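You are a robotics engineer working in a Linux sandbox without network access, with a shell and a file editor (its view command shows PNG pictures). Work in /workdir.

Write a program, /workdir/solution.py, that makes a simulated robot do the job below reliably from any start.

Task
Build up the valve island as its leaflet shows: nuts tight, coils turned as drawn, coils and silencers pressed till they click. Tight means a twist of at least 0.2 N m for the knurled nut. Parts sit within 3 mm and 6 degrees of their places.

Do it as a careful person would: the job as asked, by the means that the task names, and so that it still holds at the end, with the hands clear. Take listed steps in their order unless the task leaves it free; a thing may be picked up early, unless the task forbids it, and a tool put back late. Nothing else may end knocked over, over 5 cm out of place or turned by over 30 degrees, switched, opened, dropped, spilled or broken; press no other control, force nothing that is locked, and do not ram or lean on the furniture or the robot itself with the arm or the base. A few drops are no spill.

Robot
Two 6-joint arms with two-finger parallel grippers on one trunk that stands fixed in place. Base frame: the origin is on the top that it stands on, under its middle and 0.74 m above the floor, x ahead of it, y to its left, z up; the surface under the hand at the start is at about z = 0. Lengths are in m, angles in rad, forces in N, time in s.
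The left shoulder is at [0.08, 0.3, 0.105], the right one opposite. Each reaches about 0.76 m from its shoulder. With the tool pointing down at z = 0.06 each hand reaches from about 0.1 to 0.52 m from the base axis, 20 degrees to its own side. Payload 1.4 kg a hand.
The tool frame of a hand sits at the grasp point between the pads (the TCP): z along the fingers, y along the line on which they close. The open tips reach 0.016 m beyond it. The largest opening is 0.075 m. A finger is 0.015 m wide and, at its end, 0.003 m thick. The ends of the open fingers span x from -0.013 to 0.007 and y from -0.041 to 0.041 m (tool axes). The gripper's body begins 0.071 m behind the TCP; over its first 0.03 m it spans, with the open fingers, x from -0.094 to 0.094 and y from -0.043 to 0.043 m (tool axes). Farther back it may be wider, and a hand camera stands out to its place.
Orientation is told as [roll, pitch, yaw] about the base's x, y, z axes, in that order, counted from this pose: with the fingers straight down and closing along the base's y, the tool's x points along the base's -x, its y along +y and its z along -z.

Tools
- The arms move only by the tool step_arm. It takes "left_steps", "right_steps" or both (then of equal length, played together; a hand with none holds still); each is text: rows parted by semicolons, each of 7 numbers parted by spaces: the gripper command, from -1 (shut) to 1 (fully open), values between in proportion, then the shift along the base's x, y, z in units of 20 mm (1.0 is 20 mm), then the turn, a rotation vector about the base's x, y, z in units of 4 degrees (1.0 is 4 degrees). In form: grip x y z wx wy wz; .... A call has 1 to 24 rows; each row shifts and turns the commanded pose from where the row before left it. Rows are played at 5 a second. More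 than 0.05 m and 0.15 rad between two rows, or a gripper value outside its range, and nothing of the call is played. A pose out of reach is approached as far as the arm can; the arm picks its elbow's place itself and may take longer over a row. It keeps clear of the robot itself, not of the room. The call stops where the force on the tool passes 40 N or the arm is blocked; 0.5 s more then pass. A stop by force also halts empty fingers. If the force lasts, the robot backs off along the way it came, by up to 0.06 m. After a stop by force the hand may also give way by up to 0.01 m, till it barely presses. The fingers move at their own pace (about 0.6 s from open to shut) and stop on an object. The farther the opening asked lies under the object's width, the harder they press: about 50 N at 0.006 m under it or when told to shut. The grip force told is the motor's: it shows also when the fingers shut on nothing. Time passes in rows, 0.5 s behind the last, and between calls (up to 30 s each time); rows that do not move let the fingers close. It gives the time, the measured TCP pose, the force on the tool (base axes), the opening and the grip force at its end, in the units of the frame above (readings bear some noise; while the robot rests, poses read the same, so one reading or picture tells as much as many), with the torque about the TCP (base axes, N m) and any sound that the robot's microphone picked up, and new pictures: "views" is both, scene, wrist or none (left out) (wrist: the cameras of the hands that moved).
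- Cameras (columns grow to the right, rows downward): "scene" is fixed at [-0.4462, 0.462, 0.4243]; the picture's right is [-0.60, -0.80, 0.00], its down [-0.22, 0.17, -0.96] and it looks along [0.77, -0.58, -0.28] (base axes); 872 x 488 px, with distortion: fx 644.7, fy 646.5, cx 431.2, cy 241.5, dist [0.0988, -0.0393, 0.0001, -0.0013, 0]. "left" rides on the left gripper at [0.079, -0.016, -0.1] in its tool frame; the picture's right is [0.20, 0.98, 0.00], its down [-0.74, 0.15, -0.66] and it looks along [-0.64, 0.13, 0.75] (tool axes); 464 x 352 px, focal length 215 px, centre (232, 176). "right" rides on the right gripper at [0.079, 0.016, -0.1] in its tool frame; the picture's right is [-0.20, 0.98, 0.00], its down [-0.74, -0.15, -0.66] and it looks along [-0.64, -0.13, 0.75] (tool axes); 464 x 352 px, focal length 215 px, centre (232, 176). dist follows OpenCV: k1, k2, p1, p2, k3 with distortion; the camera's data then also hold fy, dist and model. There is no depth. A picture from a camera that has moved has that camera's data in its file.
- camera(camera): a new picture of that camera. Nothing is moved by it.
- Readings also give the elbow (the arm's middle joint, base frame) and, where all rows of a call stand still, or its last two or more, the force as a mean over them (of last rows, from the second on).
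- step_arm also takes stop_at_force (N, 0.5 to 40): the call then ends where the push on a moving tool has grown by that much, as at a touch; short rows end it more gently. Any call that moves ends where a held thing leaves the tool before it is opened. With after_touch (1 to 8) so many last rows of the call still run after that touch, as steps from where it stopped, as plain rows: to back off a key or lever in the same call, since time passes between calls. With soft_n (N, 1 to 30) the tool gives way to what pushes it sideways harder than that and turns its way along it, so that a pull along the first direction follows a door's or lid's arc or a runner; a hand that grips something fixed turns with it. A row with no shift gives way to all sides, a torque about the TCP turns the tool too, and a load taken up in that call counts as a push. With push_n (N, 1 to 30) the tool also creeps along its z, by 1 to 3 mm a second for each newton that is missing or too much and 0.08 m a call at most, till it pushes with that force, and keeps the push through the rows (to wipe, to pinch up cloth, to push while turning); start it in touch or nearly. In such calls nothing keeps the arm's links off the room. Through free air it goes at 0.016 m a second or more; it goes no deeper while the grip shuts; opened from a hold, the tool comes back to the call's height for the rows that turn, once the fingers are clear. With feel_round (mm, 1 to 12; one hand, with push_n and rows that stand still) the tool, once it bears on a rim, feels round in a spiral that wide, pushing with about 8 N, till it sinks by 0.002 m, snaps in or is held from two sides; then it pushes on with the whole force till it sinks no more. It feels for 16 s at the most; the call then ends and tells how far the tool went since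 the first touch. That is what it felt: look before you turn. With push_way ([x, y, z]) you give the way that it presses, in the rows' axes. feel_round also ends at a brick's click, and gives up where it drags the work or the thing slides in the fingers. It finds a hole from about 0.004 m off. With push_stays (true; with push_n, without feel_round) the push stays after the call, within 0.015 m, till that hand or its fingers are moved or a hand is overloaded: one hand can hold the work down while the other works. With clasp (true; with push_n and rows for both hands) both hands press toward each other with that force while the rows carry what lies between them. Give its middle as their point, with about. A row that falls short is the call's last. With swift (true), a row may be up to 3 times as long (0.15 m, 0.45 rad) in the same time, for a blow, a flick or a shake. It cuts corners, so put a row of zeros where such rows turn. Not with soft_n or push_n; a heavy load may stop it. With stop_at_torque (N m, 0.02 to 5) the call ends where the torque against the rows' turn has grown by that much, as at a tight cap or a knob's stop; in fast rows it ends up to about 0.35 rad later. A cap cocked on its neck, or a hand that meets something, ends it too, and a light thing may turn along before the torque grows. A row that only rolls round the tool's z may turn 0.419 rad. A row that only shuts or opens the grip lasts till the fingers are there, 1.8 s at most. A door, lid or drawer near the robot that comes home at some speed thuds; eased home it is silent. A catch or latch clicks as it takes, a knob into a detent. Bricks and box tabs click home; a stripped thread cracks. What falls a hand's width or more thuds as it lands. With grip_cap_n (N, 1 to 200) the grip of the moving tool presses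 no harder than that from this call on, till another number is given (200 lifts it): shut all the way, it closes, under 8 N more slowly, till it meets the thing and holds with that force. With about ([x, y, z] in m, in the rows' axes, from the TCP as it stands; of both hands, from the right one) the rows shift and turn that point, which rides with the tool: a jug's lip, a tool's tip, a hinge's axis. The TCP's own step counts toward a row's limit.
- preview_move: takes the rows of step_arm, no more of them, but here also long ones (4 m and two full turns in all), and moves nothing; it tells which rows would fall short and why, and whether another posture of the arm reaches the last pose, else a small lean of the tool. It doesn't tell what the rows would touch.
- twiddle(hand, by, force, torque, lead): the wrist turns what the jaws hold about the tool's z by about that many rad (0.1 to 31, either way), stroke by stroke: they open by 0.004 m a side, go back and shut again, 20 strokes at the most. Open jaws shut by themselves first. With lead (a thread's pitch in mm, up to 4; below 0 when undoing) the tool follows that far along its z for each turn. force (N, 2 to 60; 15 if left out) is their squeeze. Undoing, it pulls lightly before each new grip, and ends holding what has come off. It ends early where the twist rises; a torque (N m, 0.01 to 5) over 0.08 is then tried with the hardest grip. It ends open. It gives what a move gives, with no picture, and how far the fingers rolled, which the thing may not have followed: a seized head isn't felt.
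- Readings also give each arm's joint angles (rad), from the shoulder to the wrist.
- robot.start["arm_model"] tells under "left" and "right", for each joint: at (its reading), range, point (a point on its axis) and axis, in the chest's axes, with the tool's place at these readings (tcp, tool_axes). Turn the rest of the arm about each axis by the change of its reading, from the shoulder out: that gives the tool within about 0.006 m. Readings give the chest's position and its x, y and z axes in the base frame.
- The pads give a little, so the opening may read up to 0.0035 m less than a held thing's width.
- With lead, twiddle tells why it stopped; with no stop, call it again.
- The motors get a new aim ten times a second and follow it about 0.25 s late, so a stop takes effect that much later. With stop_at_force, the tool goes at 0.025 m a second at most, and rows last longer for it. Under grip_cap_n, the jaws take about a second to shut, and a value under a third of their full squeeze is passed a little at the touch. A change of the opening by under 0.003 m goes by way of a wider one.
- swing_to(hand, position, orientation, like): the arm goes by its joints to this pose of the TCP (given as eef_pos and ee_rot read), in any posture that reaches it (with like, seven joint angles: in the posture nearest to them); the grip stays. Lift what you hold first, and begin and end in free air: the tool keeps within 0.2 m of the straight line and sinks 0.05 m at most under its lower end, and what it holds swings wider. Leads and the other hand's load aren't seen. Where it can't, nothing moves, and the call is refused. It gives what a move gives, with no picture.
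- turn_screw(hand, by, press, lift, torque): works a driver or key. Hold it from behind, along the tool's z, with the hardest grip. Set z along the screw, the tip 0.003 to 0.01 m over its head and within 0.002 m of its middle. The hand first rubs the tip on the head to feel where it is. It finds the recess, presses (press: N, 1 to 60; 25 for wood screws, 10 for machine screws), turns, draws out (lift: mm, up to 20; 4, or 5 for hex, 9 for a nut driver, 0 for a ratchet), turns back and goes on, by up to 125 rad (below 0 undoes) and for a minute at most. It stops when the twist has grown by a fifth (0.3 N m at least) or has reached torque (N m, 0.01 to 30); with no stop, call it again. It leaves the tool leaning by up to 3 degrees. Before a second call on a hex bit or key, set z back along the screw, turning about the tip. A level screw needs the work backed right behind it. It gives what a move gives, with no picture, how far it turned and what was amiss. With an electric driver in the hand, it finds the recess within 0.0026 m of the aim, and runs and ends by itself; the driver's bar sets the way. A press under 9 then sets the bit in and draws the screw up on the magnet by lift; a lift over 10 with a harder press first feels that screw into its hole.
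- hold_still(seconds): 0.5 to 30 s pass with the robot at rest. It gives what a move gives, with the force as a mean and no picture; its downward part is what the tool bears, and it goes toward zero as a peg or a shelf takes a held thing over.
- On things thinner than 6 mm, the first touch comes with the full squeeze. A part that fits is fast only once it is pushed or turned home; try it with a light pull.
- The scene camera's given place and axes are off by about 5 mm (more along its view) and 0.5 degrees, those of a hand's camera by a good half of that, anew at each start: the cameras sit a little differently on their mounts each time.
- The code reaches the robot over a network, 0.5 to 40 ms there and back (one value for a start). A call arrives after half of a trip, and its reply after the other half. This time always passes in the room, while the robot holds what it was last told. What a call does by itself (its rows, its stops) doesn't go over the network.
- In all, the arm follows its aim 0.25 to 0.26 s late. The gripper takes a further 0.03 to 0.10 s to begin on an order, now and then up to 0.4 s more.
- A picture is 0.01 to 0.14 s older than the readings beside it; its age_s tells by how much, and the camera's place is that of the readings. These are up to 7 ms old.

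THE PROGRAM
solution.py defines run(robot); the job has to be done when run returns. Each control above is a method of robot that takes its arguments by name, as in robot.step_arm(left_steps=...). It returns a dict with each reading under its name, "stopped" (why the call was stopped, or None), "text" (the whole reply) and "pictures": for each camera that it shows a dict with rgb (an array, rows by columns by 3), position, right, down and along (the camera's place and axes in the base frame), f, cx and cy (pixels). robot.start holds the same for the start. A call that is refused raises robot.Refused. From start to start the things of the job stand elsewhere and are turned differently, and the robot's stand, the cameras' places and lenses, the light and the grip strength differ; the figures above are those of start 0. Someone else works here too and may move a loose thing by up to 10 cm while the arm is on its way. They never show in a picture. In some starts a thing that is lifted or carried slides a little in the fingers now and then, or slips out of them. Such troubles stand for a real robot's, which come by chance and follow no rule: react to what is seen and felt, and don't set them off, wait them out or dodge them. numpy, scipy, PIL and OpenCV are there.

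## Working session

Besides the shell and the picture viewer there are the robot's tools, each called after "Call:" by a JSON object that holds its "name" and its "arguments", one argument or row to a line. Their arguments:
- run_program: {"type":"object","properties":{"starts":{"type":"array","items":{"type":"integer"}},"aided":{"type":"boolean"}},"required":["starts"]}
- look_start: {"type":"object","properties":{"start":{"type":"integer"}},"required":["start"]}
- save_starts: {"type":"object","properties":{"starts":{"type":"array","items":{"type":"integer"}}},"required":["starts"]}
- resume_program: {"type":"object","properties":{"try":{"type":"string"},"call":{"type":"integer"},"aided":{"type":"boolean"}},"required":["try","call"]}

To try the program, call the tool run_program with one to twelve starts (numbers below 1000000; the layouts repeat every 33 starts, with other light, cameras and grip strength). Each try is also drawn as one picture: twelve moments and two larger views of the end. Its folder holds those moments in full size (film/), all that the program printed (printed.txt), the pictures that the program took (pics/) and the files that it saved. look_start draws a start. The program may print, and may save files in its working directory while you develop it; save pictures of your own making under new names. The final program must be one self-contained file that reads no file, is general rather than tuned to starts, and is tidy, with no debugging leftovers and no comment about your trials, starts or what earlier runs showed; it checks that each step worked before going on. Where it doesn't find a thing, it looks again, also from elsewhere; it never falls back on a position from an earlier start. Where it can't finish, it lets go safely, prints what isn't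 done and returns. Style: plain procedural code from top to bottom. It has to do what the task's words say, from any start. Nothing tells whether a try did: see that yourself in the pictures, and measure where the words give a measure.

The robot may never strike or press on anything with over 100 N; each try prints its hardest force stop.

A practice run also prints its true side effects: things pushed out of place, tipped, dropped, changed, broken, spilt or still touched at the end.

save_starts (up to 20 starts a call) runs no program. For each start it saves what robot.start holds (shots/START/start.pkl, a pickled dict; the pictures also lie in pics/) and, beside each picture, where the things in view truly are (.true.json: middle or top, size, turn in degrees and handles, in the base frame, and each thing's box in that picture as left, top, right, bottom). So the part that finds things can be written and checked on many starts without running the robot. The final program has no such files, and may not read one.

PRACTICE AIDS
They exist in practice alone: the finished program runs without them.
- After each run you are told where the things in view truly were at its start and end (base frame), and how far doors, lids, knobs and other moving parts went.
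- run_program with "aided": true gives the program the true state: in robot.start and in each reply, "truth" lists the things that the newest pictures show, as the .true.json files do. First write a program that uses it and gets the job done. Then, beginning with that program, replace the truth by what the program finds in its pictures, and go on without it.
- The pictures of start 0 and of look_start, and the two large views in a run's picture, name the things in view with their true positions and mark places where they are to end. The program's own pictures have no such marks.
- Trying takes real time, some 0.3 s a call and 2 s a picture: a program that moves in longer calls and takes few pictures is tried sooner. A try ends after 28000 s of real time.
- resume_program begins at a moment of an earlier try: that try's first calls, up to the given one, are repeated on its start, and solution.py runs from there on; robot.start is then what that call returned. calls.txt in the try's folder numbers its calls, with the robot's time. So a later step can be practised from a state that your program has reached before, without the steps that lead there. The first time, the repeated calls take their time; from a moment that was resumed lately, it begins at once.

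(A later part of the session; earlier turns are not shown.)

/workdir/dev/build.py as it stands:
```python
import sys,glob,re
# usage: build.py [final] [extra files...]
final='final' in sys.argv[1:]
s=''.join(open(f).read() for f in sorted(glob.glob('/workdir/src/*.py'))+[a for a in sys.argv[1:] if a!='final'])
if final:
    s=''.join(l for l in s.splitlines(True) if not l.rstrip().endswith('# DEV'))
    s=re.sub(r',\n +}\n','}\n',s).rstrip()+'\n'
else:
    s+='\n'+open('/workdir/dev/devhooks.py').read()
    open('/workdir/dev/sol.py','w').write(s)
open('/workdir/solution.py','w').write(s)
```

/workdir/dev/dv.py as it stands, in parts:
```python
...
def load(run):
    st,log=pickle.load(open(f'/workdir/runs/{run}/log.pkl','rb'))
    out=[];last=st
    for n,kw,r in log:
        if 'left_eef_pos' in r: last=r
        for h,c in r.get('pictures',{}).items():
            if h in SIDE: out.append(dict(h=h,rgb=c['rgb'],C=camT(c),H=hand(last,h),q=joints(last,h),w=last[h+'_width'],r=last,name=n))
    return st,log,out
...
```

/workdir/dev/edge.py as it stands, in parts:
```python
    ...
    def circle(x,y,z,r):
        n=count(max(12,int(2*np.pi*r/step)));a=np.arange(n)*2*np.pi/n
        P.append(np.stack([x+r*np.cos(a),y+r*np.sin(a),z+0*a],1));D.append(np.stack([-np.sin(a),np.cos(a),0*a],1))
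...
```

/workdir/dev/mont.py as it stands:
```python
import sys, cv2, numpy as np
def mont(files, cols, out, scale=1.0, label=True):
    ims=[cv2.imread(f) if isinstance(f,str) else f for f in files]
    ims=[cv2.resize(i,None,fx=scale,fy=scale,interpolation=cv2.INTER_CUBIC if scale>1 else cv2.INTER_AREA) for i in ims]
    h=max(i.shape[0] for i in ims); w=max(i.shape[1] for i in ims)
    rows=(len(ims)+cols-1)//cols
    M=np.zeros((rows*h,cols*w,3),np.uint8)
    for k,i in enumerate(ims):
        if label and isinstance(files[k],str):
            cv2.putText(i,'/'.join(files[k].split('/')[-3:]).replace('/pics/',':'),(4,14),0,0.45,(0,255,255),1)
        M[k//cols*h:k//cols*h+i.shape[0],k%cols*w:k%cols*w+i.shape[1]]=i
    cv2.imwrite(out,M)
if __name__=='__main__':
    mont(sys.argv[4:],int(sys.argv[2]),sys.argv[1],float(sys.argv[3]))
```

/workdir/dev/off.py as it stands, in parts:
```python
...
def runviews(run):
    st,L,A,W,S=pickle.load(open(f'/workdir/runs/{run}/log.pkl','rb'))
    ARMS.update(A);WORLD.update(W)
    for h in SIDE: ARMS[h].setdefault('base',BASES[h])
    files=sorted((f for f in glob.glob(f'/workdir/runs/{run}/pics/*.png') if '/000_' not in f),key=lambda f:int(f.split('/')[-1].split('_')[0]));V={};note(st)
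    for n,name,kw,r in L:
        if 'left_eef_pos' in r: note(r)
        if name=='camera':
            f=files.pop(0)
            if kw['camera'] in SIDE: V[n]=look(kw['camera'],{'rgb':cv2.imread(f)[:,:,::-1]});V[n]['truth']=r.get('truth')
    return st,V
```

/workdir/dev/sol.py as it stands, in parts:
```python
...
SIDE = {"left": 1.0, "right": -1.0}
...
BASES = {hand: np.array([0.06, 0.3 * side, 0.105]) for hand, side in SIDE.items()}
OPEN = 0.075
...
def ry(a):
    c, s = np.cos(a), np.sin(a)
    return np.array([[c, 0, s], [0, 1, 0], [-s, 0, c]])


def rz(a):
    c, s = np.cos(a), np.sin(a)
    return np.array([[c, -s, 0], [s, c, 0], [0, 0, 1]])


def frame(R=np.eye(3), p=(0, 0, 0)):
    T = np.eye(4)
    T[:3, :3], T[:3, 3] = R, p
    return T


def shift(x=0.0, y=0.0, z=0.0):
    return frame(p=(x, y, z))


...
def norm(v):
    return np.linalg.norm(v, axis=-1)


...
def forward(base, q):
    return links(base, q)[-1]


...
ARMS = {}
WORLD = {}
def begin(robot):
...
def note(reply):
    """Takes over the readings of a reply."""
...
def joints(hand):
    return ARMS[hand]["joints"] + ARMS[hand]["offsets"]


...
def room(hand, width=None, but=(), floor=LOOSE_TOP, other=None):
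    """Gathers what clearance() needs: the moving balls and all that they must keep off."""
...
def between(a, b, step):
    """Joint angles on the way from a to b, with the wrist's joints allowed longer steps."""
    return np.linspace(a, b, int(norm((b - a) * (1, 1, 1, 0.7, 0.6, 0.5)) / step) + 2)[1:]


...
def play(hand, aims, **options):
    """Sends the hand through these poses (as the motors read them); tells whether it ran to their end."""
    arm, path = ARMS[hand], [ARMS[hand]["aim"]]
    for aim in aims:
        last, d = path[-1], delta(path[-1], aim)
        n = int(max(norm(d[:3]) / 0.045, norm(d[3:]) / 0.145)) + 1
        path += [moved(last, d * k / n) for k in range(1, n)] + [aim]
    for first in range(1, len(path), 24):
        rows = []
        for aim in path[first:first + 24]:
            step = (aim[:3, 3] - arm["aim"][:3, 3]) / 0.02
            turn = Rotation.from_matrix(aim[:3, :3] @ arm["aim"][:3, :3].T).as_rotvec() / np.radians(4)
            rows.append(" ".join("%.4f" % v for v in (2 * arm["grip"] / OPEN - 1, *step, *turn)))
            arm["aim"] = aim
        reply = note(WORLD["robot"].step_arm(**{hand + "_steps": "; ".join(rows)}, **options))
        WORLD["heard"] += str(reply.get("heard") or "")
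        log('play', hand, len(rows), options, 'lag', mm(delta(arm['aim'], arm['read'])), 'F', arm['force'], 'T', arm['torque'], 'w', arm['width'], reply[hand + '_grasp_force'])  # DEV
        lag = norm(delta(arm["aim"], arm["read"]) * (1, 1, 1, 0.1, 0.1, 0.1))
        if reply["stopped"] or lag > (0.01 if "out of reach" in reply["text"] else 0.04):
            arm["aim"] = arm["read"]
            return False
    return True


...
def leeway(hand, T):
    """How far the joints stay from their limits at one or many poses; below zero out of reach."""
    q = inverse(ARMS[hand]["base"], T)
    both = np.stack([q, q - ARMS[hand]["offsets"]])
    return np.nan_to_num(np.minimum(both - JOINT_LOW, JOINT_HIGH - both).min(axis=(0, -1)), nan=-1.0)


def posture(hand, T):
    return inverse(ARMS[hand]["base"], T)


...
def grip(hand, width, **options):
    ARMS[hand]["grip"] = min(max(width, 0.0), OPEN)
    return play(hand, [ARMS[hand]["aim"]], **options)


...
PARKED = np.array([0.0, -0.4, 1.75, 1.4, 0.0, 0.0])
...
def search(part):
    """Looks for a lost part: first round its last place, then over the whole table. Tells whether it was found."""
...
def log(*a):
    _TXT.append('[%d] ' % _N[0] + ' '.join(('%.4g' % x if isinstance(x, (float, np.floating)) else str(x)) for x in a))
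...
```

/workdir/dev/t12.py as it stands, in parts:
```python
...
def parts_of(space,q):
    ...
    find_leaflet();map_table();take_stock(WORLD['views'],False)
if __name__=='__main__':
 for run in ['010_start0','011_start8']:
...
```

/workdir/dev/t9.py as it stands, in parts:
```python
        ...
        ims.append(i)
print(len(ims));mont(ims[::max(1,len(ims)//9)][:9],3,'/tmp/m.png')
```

```bash
cd /workdir/dev && cat > t13.py <<'E'
from t12 import *
import pickle,re
for run in ['012_start0','012_start7','012_start9']:
    st,L,A,W,S=pickle.load(open(f'/workdir/runs/{run}/log.pkl','rb'));ARMS.update(A);WORLD.update(W)
    for h in SIDE: ARMS[h].update(base=BASES[h],offsets=np.zeros(6),held=None)
    for n,name,kw,r in L:
        if 'left_eef_pos' in r: note(r)
        for k in r:
            if 'out of reach' in k:
                h=k.split()[0];sp=room(h,ARMS[h]['width']);print(run,n,h,re.sub(r'.*: the arm would','',r[k])[:70],parts_of(sp,joints(h)).round()[1:4],joints(h).round(2),ARMS[h]['read'][:3,3].round(3),ARMS[h]['width'])
    lag=np.array([[float(x) for x in re.search(r'lag \[(.*?)\]',l).group(1).split()] for l in open(f'/workdir/runs/{run}/log.txt') if 'lag [' in l][:50])
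    print(np.abs(lag).mean(0),np.abs(lag).max(0))
E
python3 t13.py; grep -E "stroke " ../runs/012_start0/log.txt | sed -n 10,36p
```

```text
012_start0 104 left  meet the robot's body; short by 0.003 m and 0.0 rad) [143.  11.  78.] [-0.76 -0.52  2.59  1.01 -0.1  -0.75] [0.153 0.228 0.026] 0.046
012_start0 134 left  meet the robot's body; short by 0.005 m and 0.0 rad) [141.   7.  79.] [-0.76 -0.57  2.56  0.97 -0.19 -0.74] [0.158 0.204 0.037] 0.046
012_start0 141 left  meet the robot's body; short by 0.006 m and 0.0 rad) [144.   8.  76.] [-0.76 -0.53  2.56  1.06 -0.11 -0.73] [0.149 0.23  0.034] 0.046
012_start0 148 left  meet the robot's body; short by 0.006 m and 0.0 rad) [141.   5.  80.] [-0.75 -0.56  2.55  0.98 -0.22 -0.73] [0.156 0.201 0.04 ] 0.046
[0.57  0.548 0.516 0.136 0.126 0.192] [1.5 1.7 1.5 0.5 0.4 0.5]
012_start7 356 left  meet the other arm; short by 0.011 m and 0.0 rad) [ 12.  38. 398.] [-1.32  0.79  0.95  1.42  0.   -0.45] [ 0.184 -0.097  0.07 ] 0.0439
012_start7 381 left  meet the other arm; short by 0.014 m and 0.052 rad) [ 11.  35. 399.] [-1.26  0.8   0.85  1.49  0.01 -1.79] [ 0.246 -0.131  0.088] 0.0601
012_start7 413 left  meet the other arm; short by 0.005 m and 0.017 rad) [ 11.  35. 398.] [-1.26  0.8   0.88  1.48  0.   -0.  ] [ 0.186 -0.093  0.084] 0.0601
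012_start7 415 left  meet the other arm; short by 0.007 m and 0.0 rad) [ 12.  36. 399.] [-1.26  0.8   0.89  1.46  0.   -0.  ] [ 0.186 -0.094  0.08 ] 0.0439
012_start7 419 left  meet the other arm; short by 0.019 m and 0.07 rad) [ 15.  36. 417.] [-1.16  0.87  0.67  1.45  0.02  0.2 ] [ 0.24  -0.123  0.098] 0.0601
012_start7 421 left  meet the other arm; short by 0.007 m and 0.035 rad) [ 12.  35. 415.] [-1.16  0.88  0.62  1.47 -0.03 -0.26] [ 0.248 -0.122  0.107] 0.0601
012_start7 422 left  meet the other arm; short by 0.009 m and 0.035 rad) [ 13.  38. 414.] [-1.17  0.84  0.71  1.4   0.08  0.67] [ 0.232 -0.14   0.103] 0.0601
012_start7 424 left  meet the other arm; short by 0.02 m and 0.105 rad) [ 13.  36. 410.] [-1.19  0.84  0.71  1.47 -0.08 -0.74] [ 0.245 -0.119  0.101] 0.0601
012_start7 427 left  meet the other arm; short by 0.005 m and 0.0 rad) [ 13.  37. 403.] [-1.24  0.81  0.89  1.43 -0.12 -1.35] [ 0.23  -0.122  0.069] 0.0439
012_start7 429 left  meet the other arm; short by 0.013 m and 0.0 rad) [ 12.  37. 404.] [-1.24  0.81  0.88  1.43 -0.12 -1.35] [ 0.231 -0.123  0.07 ] 0.0439
[0.664 0.714 0.666 0.12  0.146 0.176] [1.9 1.9 1.7 0.5 0.4 0.5]
012_start9 249 right  meet the robot's body; short by 0.004 m and 0.0 rad) [ 61.  24. 101.] [ 1.71 -0.43  2.36  1.22 -0.01  0.63] [ 0.07  -0.172  0.076] 0.044
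012_start9 257 left  meet the robot's body; short by 0.006 m and 0.0 rad) [ 26.  38. 389.] [-1.62  0.76  1.03  1.42  0.01 -1.87] [ 0.081 -0.151  0.059] 0.0438
012_start9 275 right  meet the robot's body; short by 0.007 m and 0.0 rad) [101.  30. 101.] [ 1.29 -0.42  2.35  1.23 -0.   -0.78] [ 0.066 -0.17   0.076] 0.044
012_start9 281 right  meet the robot's body; short by 0.005 m and 0.0 rad) [68. 25. 86.] [ 1.79 -0.49  2.39  1.25 -0.01  1.08] [ 0.073 -0.17   0.076] 0.044
012_start9 289 left  meet the robot's body; short by 0.006 m and 0.0 rad) [ 24.  37. 397.] [-1.44  0.81  0.99  1.44  0.01  1.59] [ 0.076 -0.143  0.05 ] 0.0436
012_start9 297 right  meet the robot's body; short by 0.005 m and 0.0 rad) [101.  27.  81.] [ 1.22 -0.51  2.4   1.27 -0.02 -1.24] [ 0.066 -0.17   0.075] 0.044
012_start9 303 right  meet the robot's body; short by 0.006 m and 0.0 rad) [71. 13. 58.] [ 1.21 -0.62  2.44  1.33 -0.01 -1.74] [ 0.065 -0.169  0.077] 0.044
012_start9 310 right  meet the robot's body; short by 0.006 m and 0.0 rad) [95. 22. 67.] [ 1.66 -0.57  2.41  1.34  0.11  1.73] [ 0.072 -0.17   0.076] 0.044
012_start9 318 left  meet the robot's body; short by 0.007 m and 0.0 rad) [ 11.  36. 412.] [-1.49  0.87  0.81  1.45  0.1   0.87] [ 0.078 -0.145  0.065] 0.0437
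012_start9 325 left  meet the robot's body; short by 0.006 m and 0.0 rad) [ 18.  50. 408.] [-1.53  0.76  1.11  1.08 -0.01 -0.13] [ 0.082 -0.156  0.037] 0.0438
[0.77  0.818 0.688 0.132 0.13  0.148] [2.2 2.2 2.3 0.5 0.5 0.4]
[356]   stroke False 0.6542 -0.8846 [ 0.15 -0.1   0.04] [-1.4 -0.8 -0.4]
[362]   stroke False 0 -0.8866 [-0.34  0.22  0.16] [4.1 1.9 6.1]
[367]   stroke True 0 1.519 [-0.1  -0.06 -0.08] [0.5 3.3 1.9]
[409]   stroke False 6.463 -1.008 [0.   0.   0.05] [ 2.1  1.  -0.1]
[415]   stroke False 5.802 -1.004 [-0.03  0.06  0.06] [ 1.9  2.4 -0.2]
[421]   stroke False 5.141 -1.004 [-0.03  0.07  0.07] [ 2.8  3.1 -0.2]
[427]   stroke False 4.481 -0.9975 [ 0.22 -0.2   0.04] [ 0.4  1.7 -1. ]
[433]   stroke False 3.82 -1.004 [-0.06  0.05  0.11] [1.2 3.1 0.1]
[439]   stroke False 3.16 -1.001 [-0.03  0.11  0.05] [ 1.6  2.6 -0.2]
[445]   stroke False 2.5 -1.001 [-0.1   0.11  0.13] [2.7 4.6 0.7]
[451]   stroke False 1.84 -0.9975 [-0.02  0.07  0.06] [2.1 2.7 0. ]
[457]   stroke False 1.179 -1.003 [-0.04  0.15  0.07] [2.8 1.7 0.6]
[463]   stroke False 0.5188 -1.001 [-0.05  0.19  0.05] [3.7 2.5 0. ]
[469]   stroke False 0 -0.9985 [-0.02 -0.03  0.04] [1.9 2.3 0.8]
[486]   stroke True 0 0.8514 [-0.06 -0.1  -0.08] [-0.7  0.8  0.3]
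[544]   stroke False 6.644 -1.161 [0.04 0.   0.03] [2.1 2.2 0.6]
[550]   stroke False 5.982 -1.163 [-0.09  0.16  0.04] [2.4 2.4 0.1]
[556]   stroke False 5.32 -1.162 [ 0.17 -0.23  0.03] [-0.6  1.  -0.6]
[562]   stroke False 4.658 -1.162 [ 0.12 -0.07  0.07] [-3.  -1.3 -0.9]
[568]   stroke False 3.997 -1.158 [ 0.   -0.17  0.05] [-1.8  2.1  0.4]
[574]   stroke False 3.337 -1.151 [0.01 0.   0.07] [-1.5 -0.5  0. ]
[580]   stroke False 2.678 -1.149 [ 0.11 -0.13  0.1 ] [ 0.8  1.4 -0.5]
[586]   stroke False 2.018 -1.151 [ 0.13 -0.25  0.04] [-1.4 -0.3  0.2]
[592]   stroke False 1.358 -1.153 [ 0.16 -0.27  0.06] [ 1.2 -0.8 -0.1]
[598]   stroke False 0.6976 -1.156 [ 0.09 -0.12  0.05] [ 0.7  1.4 -0.1]
[604]   stroke False 0.03699 -1.156 [ 0.04 -0.24  0.11] [-2.7  2.3 -0.3]
[609]   stroke True 0 1.422 [-0.13 -0.06 -0.1 ] [1.9 1.9 2.2]
```

```bash
cd /workdir && grep -E "^\[(46[89]|47[0-5])\]" runs/012_start0/log.txt | cut -c1-190; cat > dev/exp8.py <<'E'
def run(robot):
    import pickle
    begin(robot);rng=np.random.default_rng(1);out=[]
    for hand in SIDE:
        play(hand, [forward(BASES[hand], q) for q in between(joints(hand), PARKED, 0.06)])
    def row(a,b,w): return " ".join("%.4f"%v for v in (2*w/OPEN-1,*((b[:3,3]-a[:3,3])/0.02),*(Rotation.from_matrix(b[:3,:3]@a[:3,:3].T).as_rotvec()/np.radians(4))))
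    for w,N in ((0.04,700),(0.0,150),(0.075,150)):
      for hand in SIDE: grip(hand,w)
      for i in range(N):
        hand='right' if i%3 else 'left'
        while True:
            p=np.array([rng.uniform(-0.03,0.18),rng.uniform(-0.47,0.05) if i%2 else rng.uniform(-.22,-.12),0.012]);r=p-BASES[hand]
            T=frame(rz(np.arctan2(r[1],r[0])+rng.uniform(-2,2))@ry(rng.uniform(-.9,.7)),p);U=shift(z=0.09)@T
            if min(leeway(hand,T),leeway(hand,U))>0.03 and norm((T@(0.044,0,0.1663,1))[:2]-BASES[hand][:2])>0.12: break
        a=ARMS[hand]['aim'];Q=np.linspace(joints(hand),posture(hand,U),5)[1:]
        P=[a]+[forward(BASES[hand],q) for q in Q]+[shift(z=z)@T for z in np.arange(0.085,-0.001,-0.005)]
        try: r=robot.preview_move(**{hand+'_steps':'; '.join(row(x,y,w) for x,y in zip(P,P[1:]))})
        except robot.Refused as e: r={'text':'REF '+str(e)}
        out.append((hand,w,np.array(P[1:]),{k:v for k,v in r.items() if isinstance(v,str)}))
    pickle.dump(out,open('prev.pkl','wb'))
E
python3 dev/build.py dev/exp8.py
```

```text
[468] play right 24 {'stop_at_torque': 0.2} lag [-0.7 -0.4 -2.5 -0.1  0.2  1. ] F [1.8 1.9 0.3] T [ 0.07 -0.04  0.05] w 0.0252 27.8
[469] play right 2 {'stop_at_torque': 0.2} lag [-0.4 -0.2 -2.7 -0.3  0.4  0.9] F [1.9 2.3 0.8] T [-0.02 -0.03  0.04] w 0.0252 28.4
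[469]   stroke False 0 -0.9985 [-0.02 -0.03  0.04] [1.9 2.3 0.8]
[470] play right 1 {} lag [-0.2 -1.1 -2.4 -0.2  0.2  0.8] F [ 1.6  1.  -1. ] T [ 0.03 -0.01  0.03] w 0.0343 0.1
[471] play right 24 {} lag [12.3 -1.3 -2.1 -0.9 -4.  -0.6] F [-1.1  7.3  6.9] T [-0.05  0.16 -0.15] w 0.0343 0.1
[472] play right 2 {} lag [14.  -3.  -1.9 -2.9 -5.2 -9.7] F [-1.   5.7 11.3] T [ 0.4   0.59 -1.79] w 0.0354 5.8
[473]    <step_arm> {'stopped': 'stopped in row 1 (right hand): the held thing left the tool; the commanded pose is now the measured one'}
[473] play right 1 {'grip_cap_n': 30} lag [21.4  2.1 -1.8 -0.2 -6.7  0.7] F [-1.1  0.6  1.4] T [0.02 0.   0.02] w 0 31
[474] play right 1 {'grip_cap_n': 200} lag [-0.9 -2.3  0.5 -0.6  0.1  0.2] F [0.  1.5 2.5] T [-0.02  0.06 -0.04] w 0.0359 0
[475] play right 19 {} lag [ 1.2 -2.5 -0.6 -0.2  0.8  0.2] F [2.  2.1 0.7] T [-0.01 -0.01  0.02] w 0.0359 0
```

Call:
{"name": "run_program", "arguments": {
  "starts": [9],
  "aided": true
}}

```text
start 9: the program ran to its end; ended at 48 s after 1008 calls; force stops 0; side effects: none; picture: runs/013_start9/film.png
truly, at the start (base frame, m): blue valve middle [0.267, 0.205, 0.026], turned -99.0 degrees; yellow valve middle [0.195, 0.296, 0.026], turned 73.0 degrees; red valve middle [0.394, 0.347, 0.026], turned 171.0 degrees; knurled nut middle [0.379, -0.11, 0.008], turned -50.0 degrees; solenoid coil middle [0.401, -0.181, 0.013], turned -57.0 degrees; knurled nut middle [0.232, -0.239, 0.008], turned -76.0 degrees; solenoid coil middle [0.173, -0.199, 0.013], turned 64.0 degrees; solenoid coil middle [0.191, -0.413, 0.013], turned -109.0 degrees; silencer middle [0.175, 0.041, 0.022], turned 65.0 degrees; silencer middle [0.476, 0.231, 0.022], turned -29.0 degrees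; silencer stand middle [0.365, 0.205, 0.009], turned -90.0 degrees; leaflet middle [0.591, -0.126, 0.133], turned -97.0 degrees; notebook middle [0.64, 0.45, 0.007], turned -82.0 degrees
truly, at the end (base frame, m): blue valve middle [0.267, 0.205, 0.026], turned -99.0 degrees; yellow valve middle [0.195, 0.296, 0.026], turned 73.0 degrees; red valve middle [0.394, 0.347, 0.026], turned 171.0 degrees; knurled nut middle [0.379, -0.11, 0.008], turned -50.0 degrees; solenoid coil middle [0.401, -0.181, 0.013], turned -57.0 degrees; knurled nut middle [0.232, -0.239, 0.008], turned -76.0 degrees; solenoid coil middle [0.173, -0.199, 0.013], turned 64.0 degrees; solenoid coil middle [0.191, -0.413, 0.013], turned -109.0 degrees; silencer middle [0.476, 0.231, 0.022], turned -29.0 degrees; silencer stand middle [0.365, 0.205, 0.009], turned -90.0 degrees; leaflet middle [0.591, -0.126, 0.133], turned -97.0 degrees
```

```bash
cd /workdir/dev && cat > t14.py <<'E'
import pickle,re,collections
from sol import *
D=pickle.load(open('/workdir/runs/013_start9/prev.pkl','rb'))
for d in D[:6]: print(d[0],d[3]['text'][:420])
print(collections.Counter(m for d in D for m in set(re.findall(r'row \d+: ([a-z \']+)',d[3]['text']))))
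E
python3 t14.py
```

```text
left left hand would fall short: row 22 (row 22: the arm would meet the robot's body; short by 0.005 m and 0.0 rad; no clear posture reaches the last pose from here; it does with the tool turned by [-0.017, -0.262, 0.035] rad about the base axes)
right every row is in reach
right right hand would fall short: row 4, 5, 6, 7, 8, 9, 10, 11, 12, 13, 14, 15, 16, 17, 18, 19, 20, 21, 22 (row 4: the arm would meet the robot's body; short by 0.004 m and 0.035 rad; no clear posture reaches the last pose from here; it does with the tool turned by [-0.017, 0.227, 0.122] rad about the base axes)
left left hand would fall short: row 4, 5, 6, 7, 8, 9, 10, 11, 12, 13, 14, 15, 16, 17, 18, 19, 20, 21, 22 (row 4: the arm would meet the robot's body; short by 0.026 m and 0.122 rad; no clear posture reaches the last pose from here)
right every row is in reach
right every row is in reach
Counter({"the arm would meet the robot's body": 468, 'the arm would meet the other arm': 34})
```

```bash
cd /workdir/dev && cat > t14.py <<'E'
import pickle,re,collections
from sol import *
D=pickle.load(open('/workdir/runs/013_start9/prev.pkl','rb'))
S=[]
for h,w,P,r in D:
    m=re.search(r'\(row (\d+): ([a-z \']+); short by ([\d.]+)',r['text'])
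    if not m: S.append((h,w,P[-1],0));continue
    k=int(m.group(1))
    if k>5 and 'body' in m.group(2): S.append((h,w,shift(z=float(m.group(3)))@P[k-1],1))
if __name__=='__main__':
  ims=[]
  for W in (0.04,0,0.075):
    im=np.full((420,1100,3),255,np.uint8)
    px=lambda p:(int(100-p[1]*2000),int(370-p[0]*2000))
    cv2.rectangle(im,px((.024,-.2)),px((.096,-.4)),(0,0,0));cv2.circle(im,px((0,0)),104,0)
    for h,w,T,c in S:
        if w==W:
            if c: cv2.putText(im,'%d'%(T[2,3]*1e3),px(T[:2,3]),0,.4,(0,0,255) if h=='right' else (255,0,0))
            else: cv2.circle(im,px(T[:2,3]),2,(0,160,0),-1)
    ims.append(im)
  cv2.imwrite('/tmp/m.png',np.vstack(ims))
E
python3 t14.py
```

```text
(no output)
```

View /tmp/m.png

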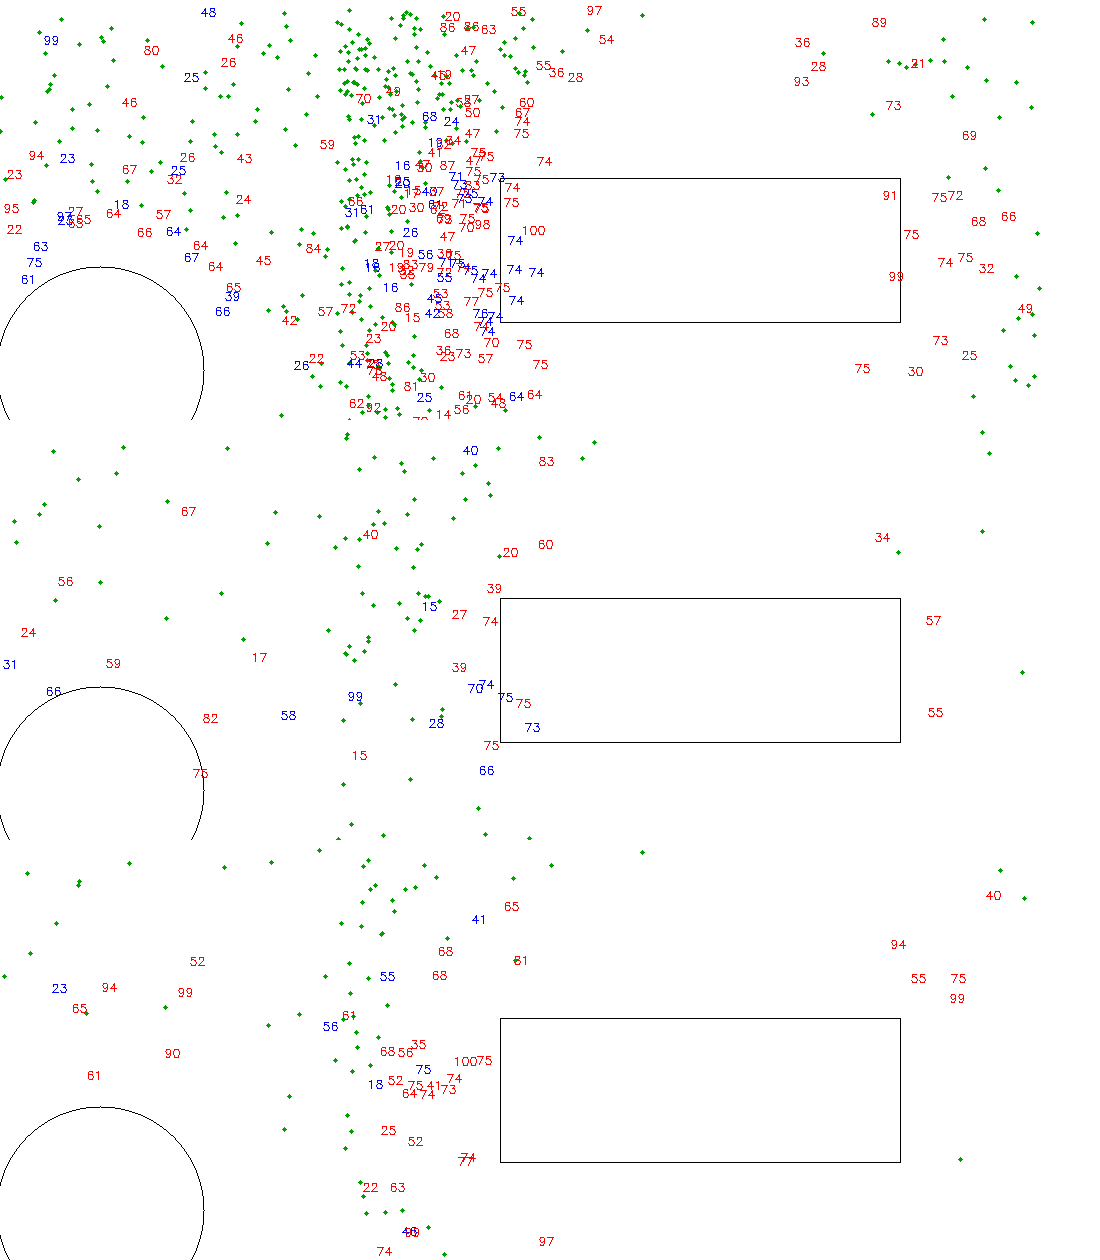

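```bash
cd /workdir && grep -E "^\[(21[3-9]|22[0-4]|28[0-9]|52[2-7]|63[0-9])\]" runs/012_start0/log.txt | cut -c1-170; grep "real s" runs/013_start9/log.txt; cd runs/012_start0; python3 ../../dev/mont.py /tmp/m.png 3 0.65 v0222_island.jpg v0228_seat.jpg v0289_island.jpg v0376_seat.jpg v0636_island.jpg v0642_seat.jpg
```

```text
[213] play left 24 {} lag [-2.   0.9 -2.5 -0.2  0.4  0.1] F [-1.4  4.9 -3.4] T [ 0.04  0.   -0.03] w 0.0278 49.9
[214] play left 6 {} lag [-1.8  1.2 -2.1 -0.1  0.4  0.1] F [-2.3  5.9 -4.2] T [ 0.    0.01 -0.03] w 0.0278 49.6
[215]   held [ 0.2  0.5 -0.1 -0.3  0.2 -0.1] 0.9138 159
[216] play left 3 {} lag [-2.7  1.8 -1.6  0.   0.4 -0.2] F [-2.2  2.8 -2.7] T [0.01 0.02 0.  ] w 0.0278 49.7
[217] play left 4 {} lag [-2.1  1.2 -1.6  0.   0.4 -0.2] F [ 1.5 -2.1  1.2] T [ 0.    0.01 -0.02] w 0.0278 50.3
[218]   held [-0.2 -0.   0.4 -0.   0.4 -0. ] 0.9253 161
[218]   island [ 0.3  0.4  1.  -0.2 -0.  -0.1] 0.7428 621
[218]   error [ 2.3 -0.7  3.3 -0.2 -0.8  0.2]
[219] play left 4 {} lag [-3.3  1.7 -3.6  0.2  0.5 -0. ] F [ 1.6 -3.3  0. ] T [0.04 0.02 0.  ] w 0.0278 49.9
[220]   held [-0.  -0.   0.1 -0.  -0.  -0. ] 0.9368 163
[220]   island [-0.4  0.3  1.7 -0.2  0.  -0.1] 0.7482 618
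[220]   error [-0.3 -0.8  3.  -0.1  0.  -0.3]
[221] play left 4 {} lag [-2.1  1.8 -2.9  0.3  0.4  0.1] F [ 1.9 -3.  -0.2] T [0.02 0.05 0.03] w 0.0278 50.1
[222]   held [-0.  -0.   0.   0.1  0.1  0. ] 0.9306 161
[222]   island [-0.   0.5  1.7 -0.2  0.  -0. ] 0.7771 659
[222]   error [-0.5 -0.1 -0.3 -0.1  0.1 -0.2]
[223] play left 23 {'stop_at_force': 14} lag [-1.7  2.1 -2.8 -0.   0.2  0. ] F [ 2.6 -3.2 -0.1] T [0.03 0.04 0.03] w 0.0278 49.3
[223]   lowered -3.238 
[224] play left 6 {'push_n': 8, 'push_way': [0, 0, -1]} lag [-2.7  2.5 -4.  -0.4  0.   0. ] F [ 1.3 -2.   7.5] T [0.1  0.24 0.05] w 0.0278 50.1
[224]   pushed -4.548  [ 1.3 -2.   7.5]
[280] play right 1 {} lag [-0.9 -1.  -1.1 -0.1  0.7 -0.2] F [-0.1  1.2  2.6] T [-0.06 -0.02  0.  ] w 0.0247 50.2
[281] play right 4 {} lag [-0.2 -0.9 -3.8 -0.5  0.3 -0.3] F [-0.7 -0.7 -2.6] T [ 0.02  0.   -0.01] w 0.0247 49.7
[282] play right 2 {} lag [-0.8 -1.5 -2.9 -0.5  0.3 -0.3] F [-0.9  0.  -3.2] T [-0.04 -0.02 -0.01] w 0.0247 50
[283] play right 12 {} lag [-1.  -0.2 -2.2 -0.1  0.4 -0.6] F [-1.2 -0.6 -1.5] T [ 0.02 -0.01 -0.03] w 0.0247 50
[284]   SLID
[284]   held [0.1 0.3 1.2 0.  4.  0. ] 0.9365 59
[285] play right 3 {} lag [-0.5 -0.7 -2.4 -0.1  0.5 -0.2] F [ 3.   2.9 -0.1] T [0.   0.01 0.04] w 0.0247 49.8
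[286] play right 4 {} lag [-1.2  0.5 -1.7 -0.1  0.4 -0.1] F [ 0.5  0.9 -0.9] T [ 0.    0.06 -0.01] w 0.0247 49.7
[287]   held [-0.2  0.1  0.2  0.  -0.3 -0. ] 0.9048 57
[287]   island [-1.   1.2  0.8  0.1  0.3  0.2] 0.8017 861
[287]   error [0.4 0.6 2.4 0.3 0.1 0. ]
[288] play right 4 {} lag [-0.6  0.4 -2.  -0.3  0.2 -0.1] F [-0.7 -1.3  0. ] T [0.02 0.03 0.05] w 0.0247 49.7
[289]   held [ 0.   0.  -0.   0.   0.3 -0. ] 0.9375 60
[289]   island [-0.5  1.   0.8  0.1  0.2  0.2] 0.7974 854
[289]   error [-0.2 -0.1  0.3  0.2 -0.2  0. ]
[522] play right 2 {} lag [ 0.2 -0.7 -1.6 -0.4 -0.1  0.5] F [ 0.3  0.3 -2.1] T [ 0.02 -0.01  0.03] w 0.0247 49.9
[523] play right 20 {} lag [ 1.1  1.  -0.7 -0.2 -0.4  0.7] F [-1.6 -1.  -1.5] T [0.01 0.01 0.05] w 0.0247 50
[524]   SLID
[524]   held [ 0.   0.3  0.8  0.   4.6 -0. ] 0.8769 57
[525] play right 3 {} lag [ 0.6  0.1 -0.8 -0.1  0.   0.9] F [ 2.4  1.7 -0.4] T [-0.05  0.03 -0.03] w 0.0247 50
[526] play right 4 {} lag [ 0.6  0.2 -0.8 -0.1 -0.   0.8] F [1.1 0.3 0.2] T [-0.03 -0.02 -0.02] w 0.0247 49.3
[527]   held [-0.   0.1  0.   0.   0.2 -0. ] 0.9385 61
[527]   island [-0.4  0.2  0.1 -0.1  0.  -0.1] 0.686 865
[527]   error [-1.   0.   0.8  0.1 -0.1 -0. ]
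[630] play right 15 {} lag [ 0.5  0.3  0.1 -0.1 -0.2  0.5] F [-1.9 -2.2 -1.9] T [ 0.02 -0.02 -0.01] w 0.0276 50.1
[631]   held [ 0.3  0.2  0.1  0.1 -0.2 -0.2] 0.9469 107
[632] play right 3 {} lag [ 0.7  0.4 -0.2 -0.1 -0.2  0.3] F [ 0.7  1.9 -0.1] T [-0.03  0.01 -0.01] w 0.0276 49.8
[633] play right 4 {} lag [ 0.1  0.4 -0.1 -0.1 -0.2  0.3] F [4.4 3.  1.4] T [-0.04  0.03 -0.02] w 0.0276 50.6
[634]   held [ 0.1 -0.1 -0.2 -0.   0.3 -0.1] 0.9115 103
[634]   island [-0.2 -0.4  1.2  0.3 -0.1 -0.1] 0.7636 911
[634]   error [-0.5 -0.8  1.5  0.4 -0.2 -0.3]
[635] play right 4 {} lag [ 0.8  0.2  0.  -0.   0.1  0.4] F [0.9 1.2 0. ] T [-0.01  0.05 -0.02] w 0.0276 50.2
[636]   held [ 0. -0. -0.  0. -0.  0.] 0.9115 103
[636]   island [ 0.1 -0.8  1.3  0.4 -0.1 -0.2] 0.7615 897
[636]   error [-0.3 -0.3  0.   0.  -0.2 -0.2]
[637] play right 14 {'stop_at_force': 14} lag [ 1.  -0.7  0.4 -0.3  0.2  0.5] F [3.1 2.  0.9] T [0.01 0.02 0.  ] w 0.0276 50.3
[637]   lowered 0.43 
[638]    <step_arm> {'heard': 'snap'}
[638] play right 6 {'push_n': 18, 'push_way': [0, 0, -1]} lag [ 0.2 -0.3 -3.2  0.1 -0.1  0.5] F [ 3.5  3.2 17.5] T [-0.56  0.14  0.05] w 0.0276 50.2
[638]   pushed -3.185 snap [ 3.5  3.2 17.5]
[639] play right 1 {'grip_cap_n': 200} lag [ 0.7  0.   1.6  0.2 -0.2  0. ] F [-0.1 -0.2 -0.2] T [-0.02 -0.02  0.  ] w 0.0455 0.1
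[1008] real s 141.5 cpu 5.035
```

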